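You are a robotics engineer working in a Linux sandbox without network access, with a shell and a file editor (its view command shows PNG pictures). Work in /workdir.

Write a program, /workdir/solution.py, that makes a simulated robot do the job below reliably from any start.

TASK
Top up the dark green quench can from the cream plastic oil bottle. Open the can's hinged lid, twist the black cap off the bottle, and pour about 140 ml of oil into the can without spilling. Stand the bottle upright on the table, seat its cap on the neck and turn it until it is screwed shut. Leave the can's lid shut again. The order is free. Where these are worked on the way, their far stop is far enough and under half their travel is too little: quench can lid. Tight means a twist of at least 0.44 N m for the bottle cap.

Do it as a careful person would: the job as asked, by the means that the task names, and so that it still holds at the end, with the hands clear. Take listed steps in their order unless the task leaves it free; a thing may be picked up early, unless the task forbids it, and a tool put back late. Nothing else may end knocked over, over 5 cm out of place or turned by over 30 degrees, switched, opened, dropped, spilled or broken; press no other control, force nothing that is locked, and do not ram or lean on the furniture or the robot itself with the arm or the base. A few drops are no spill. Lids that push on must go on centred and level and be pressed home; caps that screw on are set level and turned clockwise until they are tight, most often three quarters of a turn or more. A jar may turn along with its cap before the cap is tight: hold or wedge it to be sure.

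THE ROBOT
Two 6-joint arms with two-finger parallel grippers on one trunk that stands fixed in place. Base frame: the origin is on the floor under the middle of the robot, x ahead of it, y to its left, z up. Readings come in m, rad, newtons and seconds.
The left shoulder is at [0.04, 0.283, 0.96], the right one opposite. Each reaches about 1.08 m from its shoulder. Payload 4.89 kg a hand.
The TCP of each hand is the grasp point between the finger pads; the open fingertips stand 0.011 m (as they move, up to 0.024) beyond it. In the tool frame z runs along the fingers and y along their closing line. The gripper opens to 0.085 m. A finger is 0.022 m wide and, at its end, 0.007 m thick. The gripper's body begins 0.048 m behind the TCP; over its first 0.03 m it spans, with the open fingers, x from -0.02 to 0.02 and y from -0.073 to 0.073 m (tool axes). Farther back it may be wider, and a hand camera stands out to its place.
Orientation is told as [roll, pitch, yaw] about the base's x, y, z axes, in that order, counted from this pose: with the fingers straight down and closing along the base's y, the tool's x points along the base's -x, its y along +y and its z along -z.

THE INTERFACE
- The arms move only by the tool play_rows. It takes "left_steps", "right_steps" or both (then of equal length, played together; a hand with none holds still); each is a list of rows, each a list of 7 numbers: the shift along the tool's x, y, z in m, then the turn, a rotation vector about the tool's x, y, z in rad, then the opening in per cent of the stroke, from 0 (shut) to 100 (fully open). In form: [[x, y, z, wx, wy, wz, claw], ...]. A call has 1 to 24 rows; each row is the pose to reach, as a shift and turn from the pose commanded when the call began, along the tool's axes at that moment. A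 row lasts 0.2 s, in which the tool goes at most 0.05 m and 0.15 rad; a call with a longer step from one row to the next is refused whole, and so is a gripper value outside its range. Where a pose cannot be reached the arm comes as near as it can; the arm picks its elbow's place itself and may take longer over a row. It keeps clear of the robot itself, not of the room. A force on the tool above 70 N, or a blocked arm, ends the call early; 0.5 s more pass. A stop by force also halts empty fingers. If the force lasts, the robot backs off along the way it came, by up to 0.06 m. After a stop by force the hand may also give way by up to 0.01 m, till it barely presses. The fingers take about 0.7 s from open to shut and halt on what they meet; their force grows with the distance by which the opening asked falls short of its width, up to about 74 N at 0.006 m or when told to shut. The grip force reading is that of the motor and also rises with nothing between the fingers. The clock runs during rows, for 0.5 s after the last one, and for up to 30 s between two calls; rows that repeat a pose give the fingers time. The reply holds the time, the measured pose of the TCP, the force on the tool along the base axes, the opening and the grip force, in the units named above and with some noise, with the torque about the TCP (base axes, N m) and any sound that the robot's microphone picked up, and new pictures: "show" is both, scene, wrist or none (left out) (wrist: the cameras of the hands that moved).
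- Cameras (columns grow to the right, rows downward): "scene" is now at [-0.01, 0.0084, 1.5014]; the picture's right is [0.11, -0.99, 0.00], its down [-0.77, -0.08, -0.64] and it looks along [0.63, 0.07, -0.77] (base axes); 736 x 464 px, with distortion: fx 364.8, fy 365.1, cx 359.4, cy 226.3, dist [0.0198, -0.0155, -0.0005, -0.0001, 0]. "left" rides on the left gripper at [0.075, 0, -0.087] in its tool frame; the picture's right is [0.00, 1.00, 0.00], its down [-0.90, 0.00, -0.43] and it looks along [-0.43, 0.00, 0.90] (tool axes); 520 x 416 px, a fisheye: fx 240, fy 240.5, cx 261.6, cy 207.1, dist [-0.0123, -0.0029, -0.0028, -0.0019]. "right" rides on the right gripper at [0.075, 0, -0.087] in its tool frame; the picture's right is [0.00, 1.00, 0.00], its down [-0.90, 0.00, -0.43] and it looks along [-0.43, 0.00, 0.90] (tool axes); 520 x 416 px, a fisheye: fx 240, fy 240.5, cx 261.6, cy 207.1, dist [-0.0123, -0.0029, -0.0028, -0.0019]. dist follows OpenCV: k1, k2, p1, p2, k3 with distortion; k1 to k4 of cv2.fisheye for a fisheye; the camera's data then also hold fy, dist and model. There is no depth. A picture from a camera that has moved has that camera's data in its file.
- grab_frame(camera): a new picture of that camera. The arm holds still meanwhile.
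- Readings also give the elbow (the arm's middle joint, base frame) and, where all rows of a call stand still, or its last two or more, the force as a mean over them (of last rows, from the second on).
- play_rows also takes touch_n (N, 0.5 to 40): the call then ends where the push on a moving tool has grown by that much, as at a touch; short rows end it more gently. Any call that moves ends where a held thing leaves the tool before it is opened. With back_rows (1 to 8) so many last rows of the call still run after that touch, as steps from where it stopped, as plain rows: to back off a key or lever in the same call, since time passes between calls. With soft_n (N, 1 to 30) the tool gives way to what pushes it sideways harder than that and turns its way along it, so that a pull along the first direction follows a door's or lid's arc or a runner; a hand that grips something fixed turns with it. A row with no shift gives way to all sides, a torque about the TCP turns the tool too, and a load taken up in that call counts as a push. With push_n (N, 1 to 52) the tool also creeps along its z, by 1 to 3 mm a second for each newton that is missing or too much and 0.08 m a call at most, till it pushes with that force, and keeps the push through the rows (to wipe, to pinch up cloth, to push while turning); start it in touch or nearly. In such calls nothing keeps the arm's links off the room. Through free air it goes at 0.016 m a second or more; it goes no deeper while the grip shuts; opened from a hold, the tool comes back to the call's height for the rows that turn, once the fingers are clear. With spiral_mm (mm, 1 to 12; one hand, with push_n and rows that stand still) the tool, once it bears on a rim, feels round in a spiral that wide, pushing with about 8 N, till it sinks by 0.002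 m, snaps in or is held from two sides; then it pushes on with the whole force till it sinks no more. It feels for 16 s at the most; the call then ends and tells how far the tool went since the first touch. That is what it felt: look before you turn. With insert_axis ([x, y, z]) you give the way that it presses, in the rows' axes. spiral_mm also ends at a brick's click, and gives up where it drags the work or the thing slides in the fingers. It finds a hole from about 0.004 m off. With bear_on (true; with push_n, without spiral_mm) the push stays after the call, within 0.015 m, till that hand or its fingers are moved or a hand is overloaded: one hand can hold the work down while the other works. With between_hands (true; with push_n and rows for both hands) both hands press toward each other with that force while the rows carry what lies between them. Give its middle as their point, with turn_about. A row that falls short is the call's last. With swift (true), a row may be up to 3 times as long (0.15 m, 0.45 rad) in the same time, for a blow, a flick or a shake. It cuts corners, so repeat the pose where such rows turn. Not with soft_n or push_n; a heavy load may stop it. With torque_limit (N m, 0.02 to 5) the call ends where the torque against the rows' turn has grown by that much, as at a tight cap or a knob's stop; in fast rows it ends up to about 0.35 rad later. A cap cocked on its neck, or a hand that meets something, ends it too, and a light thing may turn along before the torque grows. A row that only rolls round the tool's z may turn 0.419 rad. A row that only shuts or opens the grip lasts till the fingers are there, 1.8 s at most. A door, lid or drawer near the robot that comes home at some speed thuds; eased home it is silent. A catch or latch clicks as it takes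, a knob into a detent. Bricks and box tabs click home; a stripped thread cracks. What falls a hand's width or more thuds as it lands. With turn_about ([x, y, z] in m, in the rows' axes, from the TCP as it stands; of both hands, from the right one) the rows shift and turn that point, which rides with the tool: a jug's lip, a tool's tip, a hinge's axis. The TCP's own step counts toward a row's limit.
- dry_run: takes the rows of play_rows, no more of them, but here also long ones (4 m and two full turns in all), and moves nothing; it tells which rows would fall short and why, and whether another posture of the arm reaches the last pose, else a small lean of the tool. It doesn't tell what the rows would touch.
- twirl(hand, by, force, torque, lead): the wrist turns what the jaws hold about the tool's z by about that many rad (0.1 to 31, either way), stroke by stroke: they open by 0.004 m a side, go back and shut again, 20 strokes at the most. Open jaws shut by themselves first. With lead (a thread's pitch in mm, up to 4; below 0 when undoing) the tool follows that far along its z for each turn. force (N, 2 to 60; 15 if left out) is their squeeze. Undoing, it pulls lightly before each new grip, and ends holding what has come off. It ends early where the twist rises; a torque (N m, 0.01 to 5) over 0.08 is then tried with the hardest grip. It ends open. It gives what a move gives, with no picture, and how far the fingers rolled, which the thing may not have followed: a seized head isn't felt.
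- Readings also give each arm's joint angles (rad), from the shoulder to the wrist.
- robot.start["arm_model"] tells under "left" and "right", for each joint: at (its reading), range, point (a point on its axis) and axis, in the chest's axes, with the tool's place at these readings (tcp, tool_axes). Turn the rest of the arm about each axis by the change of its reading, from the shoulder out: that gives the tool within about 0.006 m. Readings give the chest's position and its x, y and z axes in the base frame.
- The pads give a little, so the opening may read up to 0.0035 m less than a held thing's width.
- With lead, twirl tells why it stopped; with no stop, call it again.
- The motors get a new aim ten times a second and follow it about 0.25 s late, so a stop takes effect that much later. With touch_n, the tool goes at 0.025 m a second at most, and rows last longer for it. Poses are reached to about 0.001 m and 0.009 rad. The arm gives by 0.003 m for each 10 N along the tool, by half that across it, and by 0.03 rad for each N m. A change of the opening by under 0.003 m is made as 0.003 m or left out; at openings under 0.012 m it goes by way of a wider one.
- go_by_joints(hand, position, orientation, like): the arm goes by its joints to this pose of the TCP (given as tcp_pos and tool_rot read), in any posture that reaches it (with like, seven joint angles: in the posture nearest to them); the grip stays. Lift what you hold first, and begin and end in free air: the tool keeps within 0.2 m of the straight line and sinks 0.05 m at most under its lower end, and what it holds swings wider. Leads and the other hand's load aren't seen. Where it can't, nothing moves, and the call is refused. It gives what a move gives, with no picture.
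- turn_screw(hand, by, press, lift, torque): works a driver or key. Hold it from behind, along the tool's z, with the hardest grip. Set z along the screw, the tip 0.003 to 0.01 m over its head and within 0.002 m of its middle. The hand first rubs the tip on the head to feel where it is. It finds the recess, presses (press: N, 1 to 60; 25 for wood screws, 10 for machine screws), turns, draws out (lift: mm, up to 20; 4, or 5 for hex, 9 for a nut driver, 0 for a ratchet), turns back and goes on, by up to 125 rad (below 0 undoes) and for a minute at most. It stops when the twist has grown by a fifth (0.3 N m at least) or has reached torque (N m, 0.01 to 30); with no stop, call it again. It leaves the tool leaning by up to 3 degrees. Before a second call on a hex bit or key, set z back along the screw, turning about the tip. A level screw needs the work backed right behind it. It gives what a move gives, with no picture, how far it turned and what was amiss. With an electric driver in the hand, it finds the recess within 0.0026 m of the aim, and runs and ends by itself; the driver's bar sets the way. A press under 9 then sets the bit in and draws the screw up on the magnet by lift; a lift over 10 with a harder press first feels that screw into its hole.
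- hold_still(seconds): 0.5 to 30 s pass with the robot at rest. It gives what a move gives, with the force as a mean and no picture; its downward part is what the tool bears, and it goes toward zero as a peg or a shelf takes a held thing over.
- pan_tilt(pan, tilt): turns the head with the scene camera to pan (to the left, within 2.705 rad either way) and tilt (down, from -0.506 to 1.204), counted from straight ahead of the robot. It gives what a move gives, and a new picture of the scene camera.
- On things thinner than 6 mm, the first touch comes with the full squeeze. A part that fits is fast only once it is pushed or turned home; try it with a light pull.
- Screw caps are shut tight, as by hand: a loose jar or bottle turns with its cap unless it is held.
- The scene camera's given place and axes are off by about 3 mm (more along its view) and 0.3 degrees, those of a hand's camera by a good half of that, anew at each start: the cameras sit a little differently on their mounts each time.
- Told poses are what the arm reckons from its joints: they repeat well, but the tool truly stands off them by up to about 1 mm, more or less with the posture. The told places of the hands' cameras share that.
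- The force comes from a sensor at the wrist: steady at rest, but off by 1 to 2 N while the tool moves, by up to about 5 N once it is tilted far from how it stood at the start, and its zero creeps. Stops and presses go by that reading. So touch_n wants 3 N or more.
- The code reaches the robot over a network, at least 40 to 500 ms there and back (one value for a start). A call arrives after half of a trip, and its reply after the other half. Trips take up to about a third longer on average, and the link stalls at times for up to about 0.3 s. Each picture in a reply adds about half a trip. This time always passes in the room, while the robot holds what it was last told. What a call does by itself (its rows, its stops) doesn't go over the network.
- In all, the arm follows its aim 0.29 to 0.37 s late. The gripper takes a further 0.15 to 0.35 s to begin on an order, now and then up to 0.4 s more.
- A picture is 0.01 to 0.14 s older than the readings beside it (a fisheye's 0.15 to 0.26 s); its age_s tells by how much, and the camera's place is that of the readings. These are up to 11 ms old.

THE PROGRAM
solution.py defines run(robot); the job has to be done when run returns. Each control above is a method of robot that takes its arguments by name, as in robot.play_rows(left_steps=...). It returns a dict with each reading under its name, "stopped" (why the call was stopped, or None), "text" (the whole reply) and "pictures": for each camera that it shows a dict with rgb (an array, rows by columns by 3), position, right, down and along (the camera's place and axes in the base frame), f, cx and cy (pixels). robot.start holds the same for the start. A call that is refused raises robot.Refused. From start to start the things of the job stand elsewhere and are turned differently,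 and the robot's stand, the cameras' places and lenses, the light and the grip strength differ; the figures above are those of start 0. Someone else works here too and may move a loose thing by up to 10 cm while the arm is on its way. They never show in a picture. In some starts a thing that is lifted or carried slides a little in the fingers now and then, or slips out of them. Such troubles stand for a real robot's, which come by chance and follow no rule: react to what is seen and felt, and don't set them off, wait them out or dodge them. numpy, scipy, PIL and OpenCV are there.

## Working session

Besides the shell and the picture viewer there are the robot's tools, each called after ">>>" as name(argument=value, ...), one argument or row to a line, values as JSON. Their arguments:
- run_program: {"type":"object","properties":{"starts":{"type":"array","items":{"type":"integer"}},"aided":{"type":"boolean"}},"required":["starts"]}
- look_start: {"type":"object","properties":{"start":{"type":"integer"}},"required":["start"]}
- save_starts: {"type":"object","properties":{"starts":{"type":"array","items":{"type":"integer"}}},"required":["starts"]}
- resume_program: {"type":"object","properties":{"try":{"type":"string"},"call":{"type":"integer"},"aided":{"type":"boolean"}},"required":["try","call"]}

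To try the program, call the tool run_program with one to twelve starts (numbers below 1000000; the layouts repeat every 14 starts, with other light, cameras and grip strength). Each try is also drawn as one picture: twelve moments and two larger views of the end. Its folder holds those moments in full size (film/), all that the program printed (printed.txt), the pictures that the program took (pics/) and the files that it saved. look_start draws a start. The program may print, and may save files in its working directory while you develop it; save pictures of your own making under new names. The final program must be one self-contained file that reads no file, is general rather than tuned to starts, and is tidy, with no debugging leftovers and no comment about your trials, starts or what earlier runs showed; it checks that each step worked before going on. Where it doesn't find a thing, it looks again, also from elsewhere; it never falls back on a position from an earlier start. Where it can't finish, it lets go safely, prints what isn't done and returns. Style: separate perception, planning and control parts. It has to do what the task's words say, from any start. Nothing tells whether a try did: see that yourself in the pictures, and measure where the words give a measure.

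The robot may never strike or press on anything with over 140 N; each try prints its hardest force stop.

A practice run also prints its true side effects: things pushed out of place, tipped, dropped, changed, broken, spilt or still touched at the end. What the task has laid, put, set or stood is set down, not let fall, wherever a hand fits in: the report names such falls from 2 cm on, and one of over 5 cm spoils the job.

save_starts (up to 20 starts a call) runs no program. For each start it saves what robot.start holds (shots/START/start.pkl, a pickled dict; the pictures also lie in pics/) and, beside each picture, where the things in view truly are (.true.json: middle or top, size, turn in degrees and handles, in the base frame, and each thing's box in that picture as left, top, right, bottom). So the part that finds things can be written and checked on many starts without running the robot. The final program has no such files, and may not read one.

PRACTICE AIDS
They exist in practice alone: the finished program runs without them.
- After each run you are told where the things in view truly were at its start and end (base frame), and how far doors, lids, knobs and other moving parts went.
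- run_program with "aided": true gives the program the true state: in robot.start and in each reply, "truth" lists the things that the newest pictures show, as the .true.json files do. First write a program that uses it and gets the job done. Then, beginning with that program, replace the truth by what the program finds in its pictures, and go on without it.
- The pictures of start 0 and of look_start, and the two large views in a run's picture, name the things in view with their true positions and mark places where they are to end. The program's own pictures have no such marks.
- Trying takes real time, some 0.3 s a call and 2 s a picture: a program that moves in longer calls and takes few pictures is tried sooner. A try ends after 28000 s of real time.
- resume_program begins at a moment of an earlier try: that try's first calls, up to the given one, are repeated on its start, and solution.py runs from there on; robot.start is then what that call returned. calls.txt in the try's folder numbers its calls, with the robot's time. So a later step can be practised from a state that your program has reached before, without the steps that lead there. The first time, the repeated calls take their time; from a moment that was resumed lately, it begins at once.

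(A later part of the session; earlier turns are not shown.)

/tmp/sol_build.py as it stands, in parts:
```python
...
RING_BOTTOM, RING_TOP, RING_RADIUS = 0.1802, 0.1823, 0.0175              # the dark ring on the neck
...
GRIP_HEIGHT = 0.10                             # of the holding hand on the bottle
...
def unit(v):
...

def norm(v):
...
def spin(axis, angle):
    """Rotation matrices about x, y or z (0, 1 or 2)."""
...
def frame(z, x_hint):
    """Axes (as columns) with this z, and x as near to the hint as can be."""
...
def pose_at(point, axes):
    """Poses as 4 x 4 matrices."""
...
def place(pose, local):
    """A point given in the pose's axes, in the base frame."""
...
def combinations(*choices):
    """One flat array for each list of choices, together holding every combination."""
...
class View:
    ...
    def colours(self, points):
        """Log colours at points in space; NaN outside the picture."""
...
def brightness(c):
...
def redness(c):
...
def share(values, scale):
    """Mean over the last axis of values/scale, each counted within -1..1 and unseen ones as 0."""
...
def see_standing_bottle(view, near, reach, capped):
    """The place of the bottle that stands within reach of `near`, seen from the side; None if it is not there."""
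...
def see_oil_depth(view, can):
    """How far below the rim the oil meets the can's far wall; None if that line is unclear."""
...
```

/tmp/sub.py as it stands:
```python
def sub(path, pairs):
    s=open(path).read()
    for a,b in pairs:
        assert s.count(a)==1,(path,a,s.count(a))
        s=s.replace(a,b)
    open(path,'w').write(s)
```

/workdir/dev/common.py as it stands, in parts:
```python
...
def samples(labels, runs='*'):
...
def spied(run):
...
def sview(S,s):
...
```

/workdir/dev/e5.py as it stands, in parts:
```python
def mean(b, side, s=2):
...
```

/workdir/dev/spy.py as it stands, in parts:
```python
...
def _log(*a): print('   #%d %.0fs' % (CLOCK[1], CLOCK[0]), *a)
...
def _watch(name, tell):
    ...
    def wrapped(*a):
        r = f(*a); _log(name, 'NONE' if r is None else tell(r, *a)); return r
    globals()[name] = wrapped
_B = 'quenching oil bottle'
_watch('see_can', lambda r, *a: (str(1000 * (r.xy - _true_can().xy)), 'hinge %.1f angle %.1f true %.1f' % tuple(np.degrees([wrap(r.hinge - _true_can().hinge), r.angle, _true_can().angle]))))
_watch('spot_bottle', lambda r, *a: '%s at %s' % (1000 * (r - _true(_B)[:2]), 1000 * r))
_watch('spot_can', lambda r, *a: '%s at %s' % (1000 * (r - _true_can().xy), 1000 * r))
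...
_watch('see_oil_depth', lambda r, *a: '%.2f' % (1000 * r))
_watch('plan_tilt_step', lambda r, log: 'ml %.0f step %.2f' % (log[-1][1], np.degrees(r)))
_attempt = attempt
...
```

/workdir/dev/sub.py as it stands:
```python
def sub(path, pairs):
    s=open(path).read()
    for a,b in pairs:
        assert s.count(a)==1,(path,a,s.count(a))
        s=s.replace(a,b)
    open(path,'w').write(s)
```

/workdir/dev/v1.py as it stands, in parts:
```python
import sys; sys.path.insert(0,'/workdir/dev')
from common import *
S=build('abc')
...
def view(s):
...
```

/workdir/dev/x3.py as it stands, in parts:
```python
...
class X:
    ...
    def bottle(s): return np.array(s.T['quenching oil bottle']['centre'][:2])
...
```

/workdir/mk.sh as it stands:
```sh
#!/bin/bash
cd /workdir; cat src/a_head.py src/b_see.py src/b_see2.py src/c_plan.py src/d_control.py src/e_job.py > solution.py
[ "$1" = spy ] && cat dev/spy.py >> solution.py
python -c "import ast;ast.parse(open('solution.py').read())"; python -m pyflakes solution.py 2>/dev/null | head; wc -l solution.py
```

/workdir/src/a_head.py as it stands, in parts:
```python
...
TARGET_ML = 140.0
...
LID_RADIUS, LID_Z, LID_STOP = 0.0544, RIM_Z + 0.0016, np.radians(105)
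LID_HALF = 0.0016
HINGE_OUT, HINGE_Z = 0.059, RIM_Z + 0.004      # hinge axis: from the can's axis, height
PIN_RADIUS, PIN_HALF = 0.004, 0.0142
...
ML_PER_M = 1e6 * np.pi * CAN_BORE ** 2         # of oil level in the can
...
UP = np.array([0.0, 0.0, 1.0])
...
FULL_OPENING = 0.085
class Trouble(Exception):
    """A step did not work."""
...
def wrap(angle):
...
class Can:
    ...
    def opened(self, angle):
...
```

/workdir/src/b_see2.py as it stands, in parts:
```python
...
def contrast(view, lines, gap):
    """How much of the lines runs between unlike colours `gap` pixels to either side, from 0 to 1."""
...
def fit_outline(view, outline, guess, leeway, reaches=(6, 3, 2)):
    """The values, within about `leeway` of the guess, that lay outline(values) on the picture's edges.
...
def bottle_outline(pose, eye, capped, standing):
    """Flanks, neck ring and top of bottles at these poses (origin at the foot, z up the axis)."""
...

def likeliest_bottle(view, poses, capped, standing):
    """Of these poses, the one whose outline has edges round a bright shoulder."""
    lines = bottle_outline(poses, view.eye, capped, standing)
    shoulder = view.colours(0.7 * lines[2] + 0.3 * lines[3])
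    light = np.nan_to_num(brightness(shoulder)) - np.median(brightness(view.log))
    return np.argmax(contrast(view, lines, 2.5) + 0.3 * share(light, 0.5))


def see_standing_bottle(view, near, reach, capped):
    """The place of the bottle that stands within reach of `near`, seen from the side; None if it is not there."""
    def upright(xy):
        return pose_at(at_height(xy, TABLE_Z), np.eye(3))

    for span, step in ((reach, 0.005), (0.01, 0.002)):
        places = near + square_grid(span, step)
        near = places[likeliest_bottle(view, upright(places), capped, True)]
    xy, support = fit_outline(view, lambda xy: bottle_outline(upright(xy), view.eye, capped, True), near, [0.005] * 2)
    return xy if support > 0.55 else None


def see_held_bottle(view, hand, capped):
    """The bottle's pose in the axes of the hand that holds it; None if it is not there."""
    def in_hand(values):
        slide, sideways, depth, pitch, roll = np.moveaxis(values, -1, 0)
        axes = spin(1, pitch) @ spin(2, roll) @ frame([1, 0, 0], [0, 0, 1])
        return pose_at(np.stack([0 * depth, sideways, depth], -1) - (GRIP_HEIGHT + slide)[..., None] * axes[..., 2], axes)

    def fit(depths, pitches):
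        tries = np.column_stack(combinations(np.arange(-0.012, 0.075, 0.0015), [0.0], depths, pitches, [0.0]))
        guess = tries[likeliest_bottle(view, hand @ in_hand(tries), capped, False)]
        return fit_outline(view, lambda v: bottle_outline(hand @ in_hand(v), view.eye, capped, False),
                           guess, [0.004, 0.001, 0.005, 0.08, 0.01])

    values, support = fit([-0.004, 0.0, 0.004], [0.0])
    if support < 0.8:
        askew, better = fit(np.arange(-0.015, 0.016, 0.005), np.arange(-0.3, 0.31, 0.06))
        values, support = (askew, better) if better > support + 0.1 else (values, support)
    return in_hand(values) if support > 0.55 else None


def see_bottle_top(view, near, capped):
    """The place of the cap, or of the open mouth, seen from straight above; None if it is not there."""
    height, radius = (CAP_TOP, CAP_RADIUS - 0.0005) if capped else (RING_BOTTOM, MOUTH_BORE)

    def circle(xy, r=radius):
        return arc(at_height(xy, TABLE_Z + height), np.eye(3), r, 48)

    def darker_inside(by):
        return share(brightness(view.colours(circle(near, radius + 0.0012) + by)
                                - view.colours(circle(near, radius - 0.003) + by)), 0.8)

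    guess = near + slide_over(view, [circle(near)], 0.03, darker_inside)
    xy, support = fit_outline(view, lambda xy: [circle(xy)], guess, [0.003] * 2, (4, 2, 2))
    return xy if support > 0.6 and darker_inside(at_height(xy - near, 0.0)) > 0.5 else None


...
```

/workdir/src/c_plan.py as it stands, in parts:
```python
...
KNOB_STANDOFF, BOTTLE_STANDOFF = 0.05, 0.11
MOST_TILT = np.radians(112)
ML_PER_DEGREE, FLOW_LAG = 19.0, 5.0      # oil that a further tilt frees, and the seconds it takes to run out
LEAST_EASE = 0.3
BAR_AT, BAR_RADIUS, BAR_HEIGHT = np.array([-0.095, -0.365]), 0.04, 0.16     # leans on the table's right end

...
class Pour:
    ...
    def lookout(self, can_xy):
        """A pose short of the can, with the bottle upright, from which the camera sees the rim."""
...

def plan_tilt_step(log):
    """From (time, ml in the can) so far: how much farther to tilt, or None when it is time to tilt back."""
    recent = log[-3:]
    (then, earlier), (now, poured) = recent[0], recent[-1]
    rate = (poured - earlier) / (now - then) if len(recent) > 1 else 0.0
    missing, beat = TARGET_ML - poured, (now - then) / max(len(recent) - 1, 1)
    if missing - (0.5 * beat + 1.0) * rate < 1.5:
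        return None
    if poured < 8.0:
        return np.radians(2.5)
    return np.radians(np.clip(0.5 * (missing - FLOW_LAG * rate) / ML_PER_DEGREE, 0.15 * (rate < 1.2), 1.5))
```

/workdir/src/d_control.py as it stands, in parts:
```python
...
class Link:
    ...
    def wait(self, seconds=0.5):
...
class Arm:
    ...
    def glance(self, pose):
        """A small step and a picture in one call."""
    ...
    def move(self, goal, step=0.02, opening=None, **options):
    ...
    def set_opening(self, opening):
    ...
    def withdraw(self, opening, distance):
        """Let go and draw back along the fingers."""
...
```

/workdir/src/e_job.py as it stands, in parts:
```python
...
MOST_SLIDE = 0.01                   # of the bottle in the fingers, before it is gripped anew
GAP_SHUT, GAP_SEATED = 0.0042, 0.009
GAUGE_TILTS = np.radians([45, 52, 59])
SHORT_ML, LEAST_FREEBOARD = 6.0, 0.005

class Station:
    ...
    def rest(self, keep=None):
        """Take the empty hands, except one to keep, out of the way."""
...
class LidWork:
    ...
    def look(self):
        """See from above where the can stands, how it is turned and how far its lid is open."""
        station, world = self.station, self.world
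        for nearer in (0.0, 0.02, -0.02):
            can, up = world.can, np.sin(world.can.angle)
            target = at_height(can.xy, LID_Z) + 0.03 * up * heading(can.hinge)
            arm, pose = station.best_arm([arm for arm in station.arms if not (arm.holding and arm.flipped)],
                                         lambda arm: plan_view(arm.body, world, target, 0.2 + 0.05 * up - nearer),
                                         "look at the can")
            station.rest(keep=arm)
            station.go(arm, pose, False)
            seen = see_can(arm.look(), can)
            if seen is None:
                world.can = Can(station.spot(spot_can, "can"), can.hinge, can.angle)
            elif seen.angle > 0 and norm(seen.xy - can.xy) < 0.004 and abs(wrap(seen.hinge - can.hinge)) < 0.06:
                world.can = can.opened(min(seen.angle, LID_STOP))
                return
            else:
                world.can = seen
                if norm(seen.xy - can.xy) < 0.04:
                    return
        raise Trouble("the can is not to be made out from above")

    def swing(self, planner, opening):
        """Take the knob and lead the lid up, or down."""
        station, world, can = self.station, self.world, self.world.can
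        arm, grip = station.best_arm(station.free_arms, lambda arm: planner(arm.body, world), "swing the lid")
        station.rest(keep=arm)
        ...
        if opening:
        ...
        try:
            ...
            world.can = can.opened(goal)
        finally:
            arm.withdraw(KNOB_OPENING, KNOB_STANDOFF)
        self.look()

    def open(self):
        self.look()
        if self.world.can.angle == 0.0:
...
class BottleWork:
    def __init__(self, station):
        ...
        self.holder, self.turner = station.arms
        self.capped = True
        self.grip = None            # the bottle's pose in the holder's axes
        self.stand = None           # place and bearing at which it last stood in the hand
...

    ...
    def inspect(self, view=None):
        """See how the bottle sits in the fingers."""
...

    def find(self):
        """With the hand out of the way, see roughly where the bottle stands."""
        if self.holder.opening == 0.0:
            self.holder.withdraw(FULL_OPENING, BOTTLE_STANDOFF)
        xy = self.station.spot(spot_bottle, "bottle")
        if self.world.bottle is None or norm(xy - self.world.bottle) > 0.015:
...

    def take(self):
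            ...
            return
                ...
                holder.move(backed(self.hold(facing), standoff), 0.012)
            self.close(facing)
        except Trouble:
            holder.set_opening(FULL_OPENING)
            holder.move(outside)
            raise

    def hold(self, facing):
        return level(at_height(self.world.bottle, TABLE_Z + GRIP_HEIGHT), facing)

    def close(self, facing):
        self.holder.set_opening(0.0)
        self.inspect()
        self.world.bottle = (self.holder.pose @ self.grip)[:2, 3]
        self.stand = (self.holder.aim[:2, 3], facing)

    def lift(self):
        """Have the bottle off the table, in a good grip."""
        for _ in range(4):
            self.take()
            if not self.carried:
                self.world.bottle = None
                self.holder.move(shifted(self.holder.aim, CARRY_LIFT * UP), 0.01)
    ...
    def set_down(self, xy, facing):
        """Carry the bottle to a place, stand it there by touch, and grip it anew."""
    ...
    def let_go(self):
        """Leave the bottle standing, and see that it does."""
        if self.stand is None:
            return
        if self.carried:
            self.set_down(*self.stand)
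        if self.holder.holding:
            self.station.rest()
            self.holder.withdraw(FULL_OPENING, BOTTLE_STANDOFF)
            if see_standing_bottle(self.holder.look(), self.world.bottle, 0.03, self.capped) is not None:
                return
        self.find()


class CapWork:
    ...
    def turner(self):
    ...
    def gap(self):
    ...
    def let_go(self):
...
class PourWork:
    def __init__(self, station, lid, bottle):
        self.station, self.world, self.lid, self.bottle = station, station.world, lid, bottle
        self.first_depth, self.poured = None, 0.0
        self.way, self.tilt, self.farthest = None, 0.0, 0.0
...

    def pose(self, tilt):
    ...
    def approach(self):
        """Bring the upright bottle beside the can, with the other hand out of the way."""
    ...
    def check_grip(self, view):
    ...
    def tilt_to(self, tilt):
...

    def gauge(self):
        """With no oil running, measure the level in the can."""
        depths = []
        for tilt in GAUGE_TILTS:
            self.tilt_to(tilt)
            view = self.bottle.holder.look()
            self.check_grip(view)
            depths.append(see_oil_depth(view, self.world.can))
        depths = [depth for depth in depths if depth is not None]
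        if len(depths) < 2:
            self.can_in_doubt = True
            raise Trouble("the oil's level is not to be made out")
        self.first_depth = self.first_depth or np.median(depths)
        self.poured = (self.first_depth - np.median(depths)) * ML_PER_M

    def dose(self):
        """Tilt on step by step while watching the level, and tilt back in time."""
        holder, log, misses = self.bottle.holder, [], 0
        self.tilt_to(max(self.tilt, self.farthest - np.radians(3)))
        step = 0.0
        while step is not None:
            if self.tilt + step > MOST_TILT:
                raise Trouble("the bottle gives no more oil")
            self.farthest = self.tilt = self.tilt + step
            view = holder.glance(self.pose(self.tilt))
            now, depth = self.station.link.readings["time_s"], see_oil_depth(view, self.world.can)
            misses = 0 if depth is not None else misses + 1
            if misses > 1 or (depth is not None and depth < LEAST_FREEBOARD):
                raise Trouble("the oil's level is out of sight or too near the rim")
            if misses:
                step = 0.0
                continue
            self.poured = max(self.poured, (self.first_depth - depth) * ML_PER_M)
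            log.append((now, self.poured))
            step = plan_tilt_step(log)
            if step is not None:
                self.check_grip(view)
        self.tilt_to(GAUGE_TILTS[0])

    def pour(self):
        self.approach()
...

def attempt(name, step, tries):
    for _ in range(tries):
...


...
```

View /tmp/m.png

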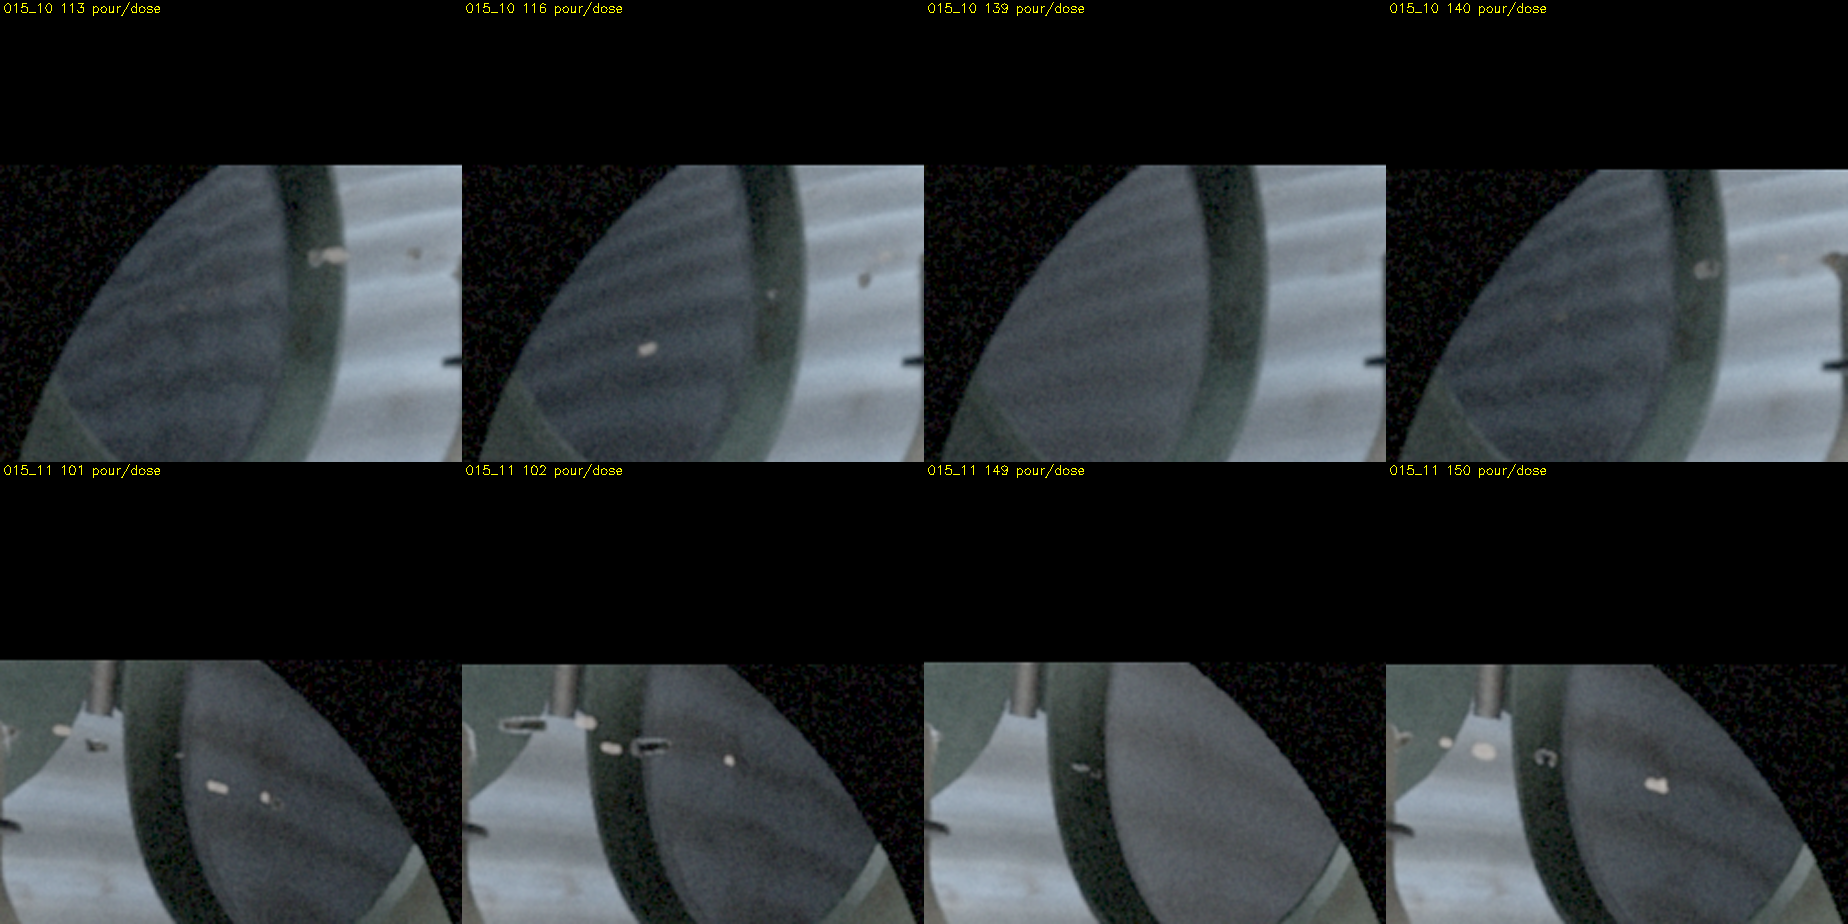

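```bash
cd /workdir; python - <<'E'
import sys; sys.path.insert(0,'/workdir/dev')
from sub import sub
s=open('src/b_see2.py').read()
a=s.index('def likeliest_bottle'); b=s.index('def see_standing_bottle')
s=s[:a]+'''def likeliest_bottle(view, poses, capped, standing):
    """Of these poses, the one whose outline lies on edges and is creamier inside than outside."""
    lines = bottle_outline(poses, view.eye, capped, standing)
    left, right = (np.concatenate(lines[k:4:2], -2) for k in (0, 1))
    inward = 0.0015 * unit(right - left)
    step = np.concatenate([view.colours(left + inward) - view.colours(left - inward),
                           view.colours(right - inward) - view.colours(right + inward)], -2)
    return np.argmax(contrast(view, lines, 2.5) + 0.5 * share(brightness(step) + 2 * redness(step), 0.5))


'''+s[b:]
a=s.index('def see_held_bottle'); b=s.index('def see_bottle_top')
s=s[:a]+'''def see_held_bottle(view, hand, capped):
    """The bottle's pose in the axes of the hand that is round it; None if it is not there."""
    def in_hand(values):
        """From the neck ring's place, and the bottle's pitch and roll about it."""
        axes = spin(1, values[..., 3]) @ spin(2, values[..., 4]) @ frame([1, 0, 0], [0, 0, 1])
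        return pose_at(values[..., :3] - RING_BOTTOM * axes[..., 2], axes)

    guess = np.array([RING_BOTTOM - GRIP_HEIGHT, 0.0, 0.0, 0.0, 0.0])
    rough = np.arange(-0.07, 0.013, 0.002), [-0.004, 0.0, 0.004], np.arange(-0.03, 0.031, 0.006), [0.0], [0.0]
    fine = np.arange(-2, 3) * 0.001, [-0.002, 0.0, 0.002], np.arange(-2, 3) * 0.003, np.arange(-7, 8) * 0.04, [0.0]
    for steps in (rough, fine):
        tries = guess + np.column_stack(combinations(*steps))
        guess = tries[likeliest_bottle(view, hand @ in_hand(tries), capped, False)]
    values, support = fit_outline(view, lambda v: bottle_outline(hand @ in_hand(v), view.eye, capped, False),
                                  guess, [0.003, 0.002, 0.004, 0.08, 0.01])
    return in_hand(values) if support > 0.55 else None


'''+s[b:]
open('src/b_see2.py','w').write(s)
E
cat > dev/t_held.py <<'E'
import sys; sys.path.insert(0,'/workdir/dev')
from common import *
from v1 import S, can_of, view
sup=[]; fo=S.fit_outline
def f(*a,**k):
    r=fo(*a,**k); sup.append(r[1]); return r
S.fit_outline=f
cases=[]
if len(sys.argv)<2:
  for s in samples(['bottle_held','bottle_between','open_held','lookout','open_lifted','cap_done','bottle_lifted'])+[p for p in samples(['pour']) if p['tilt'] in (51,78)]:
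    cases.append((s,view(s)))
for run in sorted(glob.glob('/workdir/runs/%s/spy.pkl'%(sys.argv[1] if len(sys.argv)>1 else '*'))):
    k=0
    for s in spied(run.split('/')[-2]):
        if 'quenching oil bottle' in s['T'] and s['side']!='scene' and s['pose'][2,0]>-2 and abs(s['pose'][2,2])<.3 and np.linalg.norm(np.array(s['T']['quenching oil bottle']['centre'])-s['pose'][:3,3])<.045 and 'gap' not in s['label']:
            k+=1
            if 'dose' in s['label'] and k%8: continue
            cases.append((s,sview(S,s)))
E_=[];T=[];SU=[]
for s,v in cases:
    b=np.array(s['T']['quenching oil bottle']['centre']); capped=np.linalg.norm(np.array(s['T']['bottle cap']['centre'])-b)<.097
    t=time.time(); g=S.see_held_bottle(v,s['pose'],capped); T.append(time.time()-t)
    if g is None: print(s['run'],s['i'],s['label'],'NONE %.2f'%sup[-1]); continue
    e=1000*s['pose'][:3,:3].T@(S.place(s['pose']@g,[0,0,.099])-b); E_.append(e); SU.append(sup[-1])
    if np.linalg.norm(e)>3 or sup[-1]<.7: print(s['run'],s['i'],s['label'],'grip',1000*S.place(g,[0,0,.1]),'pitch %.1f'%np.degrees(g[2,2]),'true tilt',s['T']['quenching oil bottle']['tilt'],'err',e,'sup %.2f'%sup[-1])
print(len(cases),np.mean(E_,0),np.std(E_,0),'time %.2f'%np.mean(T),np.percentile(SU,[0,5,50])*100)
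E
python dev/t_held.py
```

```text
175 [-0.1  0.1  0.4] [0.5 0.7 0.5] time 0.21 [73.3 78.9 88.3]
```

```bash
cd /workdir; python - <<'E'
import sys; sys.path.insert(0,'/workdir/dev')
from sub import sub
s=open('src/c_plan.py').read()
a=s.index('def plan_tilt_step')
s=s[:a].rstrip('\n')+'''


def plan_tilt_step(log, settled):
    """How much farther to tilt, or None when it is time to tilt back.

    The log holds times and the ml that the level showed; `settled` is what was in before it began.
    """
    times, shown = np.transpose(log)
    if shown.max() < 8.0:
        return np.radians(2.2)
    poured = np.maximum.accumulate(np.maximum(shown - RIPPLE_ML, settled))
    beats = min(len(log) - 1, 2)
    span = times[-1] - times[-1 - beats]
    rate = (poured[-1] - poured[-1 - beats]) / span if beats else 0.0
    missing = TARGET_ML - poured[-1]
    if missing - (span / 4 + 1.0) * rate < 1.5:
        return None
    return np.radians(np.clip(0.5 * (missing - FLOW_LAG * rate) / ML_PER_DEGREE, 0.2 * (rate < 1.2), 1.4))


'''
open('src/c_plan.py','w').write(s)
sub('src/c_plan.py',[("takes to run out\n","takes to run out\nRIPPLE_ML = 12.0                         # how much too high the level looks while oil falls on it\n")])
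sub('src/e_job.py',[
("""GAUGE_TILTS = np.radians([45, 52, 59])
SHORT_ML, LEAST_FREEBOARD = 6.0, 0.005""","""DRY_TILT = np.radians(60)           # no oil runs before it
SHORT_ML, LEAST_FREEBOARD = 9.0, 0.005"""),
("""            elif seen.angle > 0 and norm(seen.xy - can.xy) < 0.004 and abs(wrap(seen.hinge - can.hinge)) < 0.06:
                world.can = can.opened(min(seen.angle, LID_STOP))
                return
            else:
                world.can = seen
                if norm(seen.xy - can.xy) < 0.04:
                    return
""","""                continue
            moved = norm(seen.xy - can.xy)
            unchanged = seen.angle != 0.0 and moved < 0.006 and abs(wrap(seen.hinge - can.hinge)) < 0.1
            world.can = (can if unchanged else seen).opened(LID_STOP if seen.angle > LID_FALLS_BACK else seen.angle)
            if moved < 0.04:
                return
"""),
("""            self.close(facing)
        except Trouble:""","""            self.close(facing)
        except Trouble:"""),
("""    def close(self, facing):
        self.holder.set_opening(0.0)
        self.inspect()
        self.world.bottle = (self.holder.pose @ self.grip)[:2, 3]
        self.stand = (self.holder.aim[:2, 3], facing)
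""","""    def close(self, facing):
        \"\"\"Centre the open fingers on the standing bottle, and shut them.\"\"\"
        holder = self.holder
        between = see_held_bottle(holder.look(), holder.pose, self.capped)
        if between is None:
            raise Trouble("the bottle is not between the fingers")
        self.world.bottle = place(holder.pose @ between, 0.15 * UP)[:2]
        holder.move(self.hold(facing), 0.01)
        holder.set_opening(0.0)
        self.stand = (self.world.bottle, facing)
        self.inspect()
"""),
("""        holder.set_opening(FULL_OPENING)
        holder.move(self.hold(facing), 0.01)
        self.close(facing)
""","""        holder.set_opening(FULL_OPENING)
        self.close(facing)
"""),
("""        if self.holder.opening == 0.0:
            self.holder.withdraw(FULL_OPENING, BOTTLE_STANDOFF)
""","""        if self.at_bottle:
            self.withdraw()
"""),
("""    def find(self):""","""    def withdraw(self):
        self.at_bottle = False
        self.holder.withdraw(FULL_OPENING, BOTTLE_STANDOFF)

    def find(self):"""),
("""        self.capped = True
        self.grip = None""","""        self.capped, self.at_bottle = True, False
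        self.grip = None"""),
("""            self.close(facing)
        except Trouble:
            holder.set_opening(FULL_OPENING)
            holder.move(outside)
            raise
""","""        except Trouble:
            holder.move(outside)
            raise
        self.at_bottle = True
        self.close(facing)
"""),
("""        if self.stand is None:
            return
        if self.carried:
            self.set_down(*self.stand)
        if self.holder.holding:
            self.station.rest()
            self.holder.withdraw(FULL_OPENING, BOTTLE_STANDOFF)
            if see_standing_bottle(self.holder.look(), self.world.bottle, 0.03, self.capped) is not None:
                return
        self.find()
""","""        if self.carried:
            self.set_down(*self.stand)
        if self.holder.holding:
            self.station.rest()
            self.withdraw()
            if see_standing_bottle(self.holder.look(), self.world.bottle, 0.03, self.capped) is not None:
                return
        if self.at_bottle or self.stand is not None:
            self.find()
"""),
("""        finally:
            self.bottle.capped = self.gap() < 0.0135
        if self.bottle.capped:
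            self.let_go()
            raise Trouble("the cap stayed on the neck")
""","""        finally:
            self.bottle.capped = not turner.holding and self.gap() < GAP_BARE
        if not turner.holding:
            self.let_go()
            raise Trouble("the cap slipped out of the fingers")
"""),
("GAP_SHUT, GAP_SEATED = 0.0042, 0.009","GAP_SHUT, GAP_SEATED, GAP_BARE = 0.0042, 0.009, 0.0135      # most neck that shows under the cap"),
])
s=open('src/e_job.py').read()
a=s.index('    def gauge(self):'); b=s.index('def attempt(')
s=s[:a]+'''    def gauge(self):
        """With no oil running, measure the level in the can."""
        depths, highest = [], max(DRY_TILT, self.farthest - np.radians(12))
        for tilt in sorted(highest - np.radians([0, 4, 8]), key=lambda tilt: abs(tilt - self.tilt)):
            self.tilt_to(tilt)
            self.station.link.wait(1.0)
            view = self.bottle.holder.look()
            self.check_grip(view)
            depths.append(see_oil_depth(view, self.world.can))
        depths = [depth for depth in depths if depth is not None]
        if len(depths) < 2:
            self.can_in_doubt = True
            raise Trouble("the oil's level is not to be made out")
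        self.first_depths = self.first_depths or depths
        self.poured = self.ml_at(np.median(depths))

    def ml_at(self, depth):
        return (np.median(self.first_depths) - depth) * ML_PER_M

    def dose(self):
        """Tilt on step by step while watching the level, and tilt back in time."""
        self.tilt_to(max(self.tilt, self.farthest - np.radians(2)))
        log, step, missed = [], 0.0, False
        while step is not None:
            if self.tilt + step > MOST_TILT:
                raise Trouble("the bottle gives no more oil")
            self.farthest = self.tilt = self.tilt + step
            view = self.bottle.holder.glance(self.pose(self.tilt))
            depth = see_oil_depth(view, self.world.can)
            if depth is None and not missed:
                step, missed = 0.0, True
                continue
            if depth is None or depth < LEAST_FREEBOARD:
                raise Trouble("the oil's level is out of sight or too near the rim")
            if self.ml_at(depth) < 5.0:
                self.first_depths.append(depth)
            log.append((self.station.link.readings["time_s"], self.ml_at(depth)))
            step, missed = plan_tilt_step(log, self.poured), False
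            if step is not None:
                self.check_grip(view)

    def pour(self):
        self.approach()
        try:
            self.gauge()
            for _ in range(3):
                if self.poured < TARGET_ML - SHORT_ML:
                    self.dose()
                    self.gauge()
        finally:
            self.tilt_to(0.0)
            self.bottle.holder.move(self.way.lookout(self.world.can.xy))
        if self.poured < TARGET_ML - SHORT_ML:
            raise Trouble(f"only {self.poured:.0f} ml are in the can")


'''+s[b:]
s=s.replace("self.first_depth, self.poured = None, 0.0","self.first_depths, self.poured = [], 0.0")
open('src/e_job.py','w').write(s)
sub('src/a_head.py',[("LID_HALF = 0.0016\n","LID_HALF, LID_FALLS_BACK = 0.0016, np.radians(100.5)       # from this angle on it falls to its stop\n")])
sub('dev/spy.py',[("lambda r, log: 'ml %.0f step","lambda r, log, s: 'ml %.0f step"),
("""        r = f(*a); _log(name, 'NONE' if r is None else tell(r, *a)); return r
""","""        r = f(*a)
        caller = [x.name for x in traceback.extract_stack()]
        if r is None or not ('dose' in caller and name in ('see_held_bottle', 'see_oil_depth')): _log(name, 'NONE' if r is None else tell(r, *a), *(['%.0f' % a[0][-1][1]] if name == 'plan_tilt_step' and r is None else []))
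        return r
""")])
E
./mk.sh spy
```

```text
1812 solution.py
```

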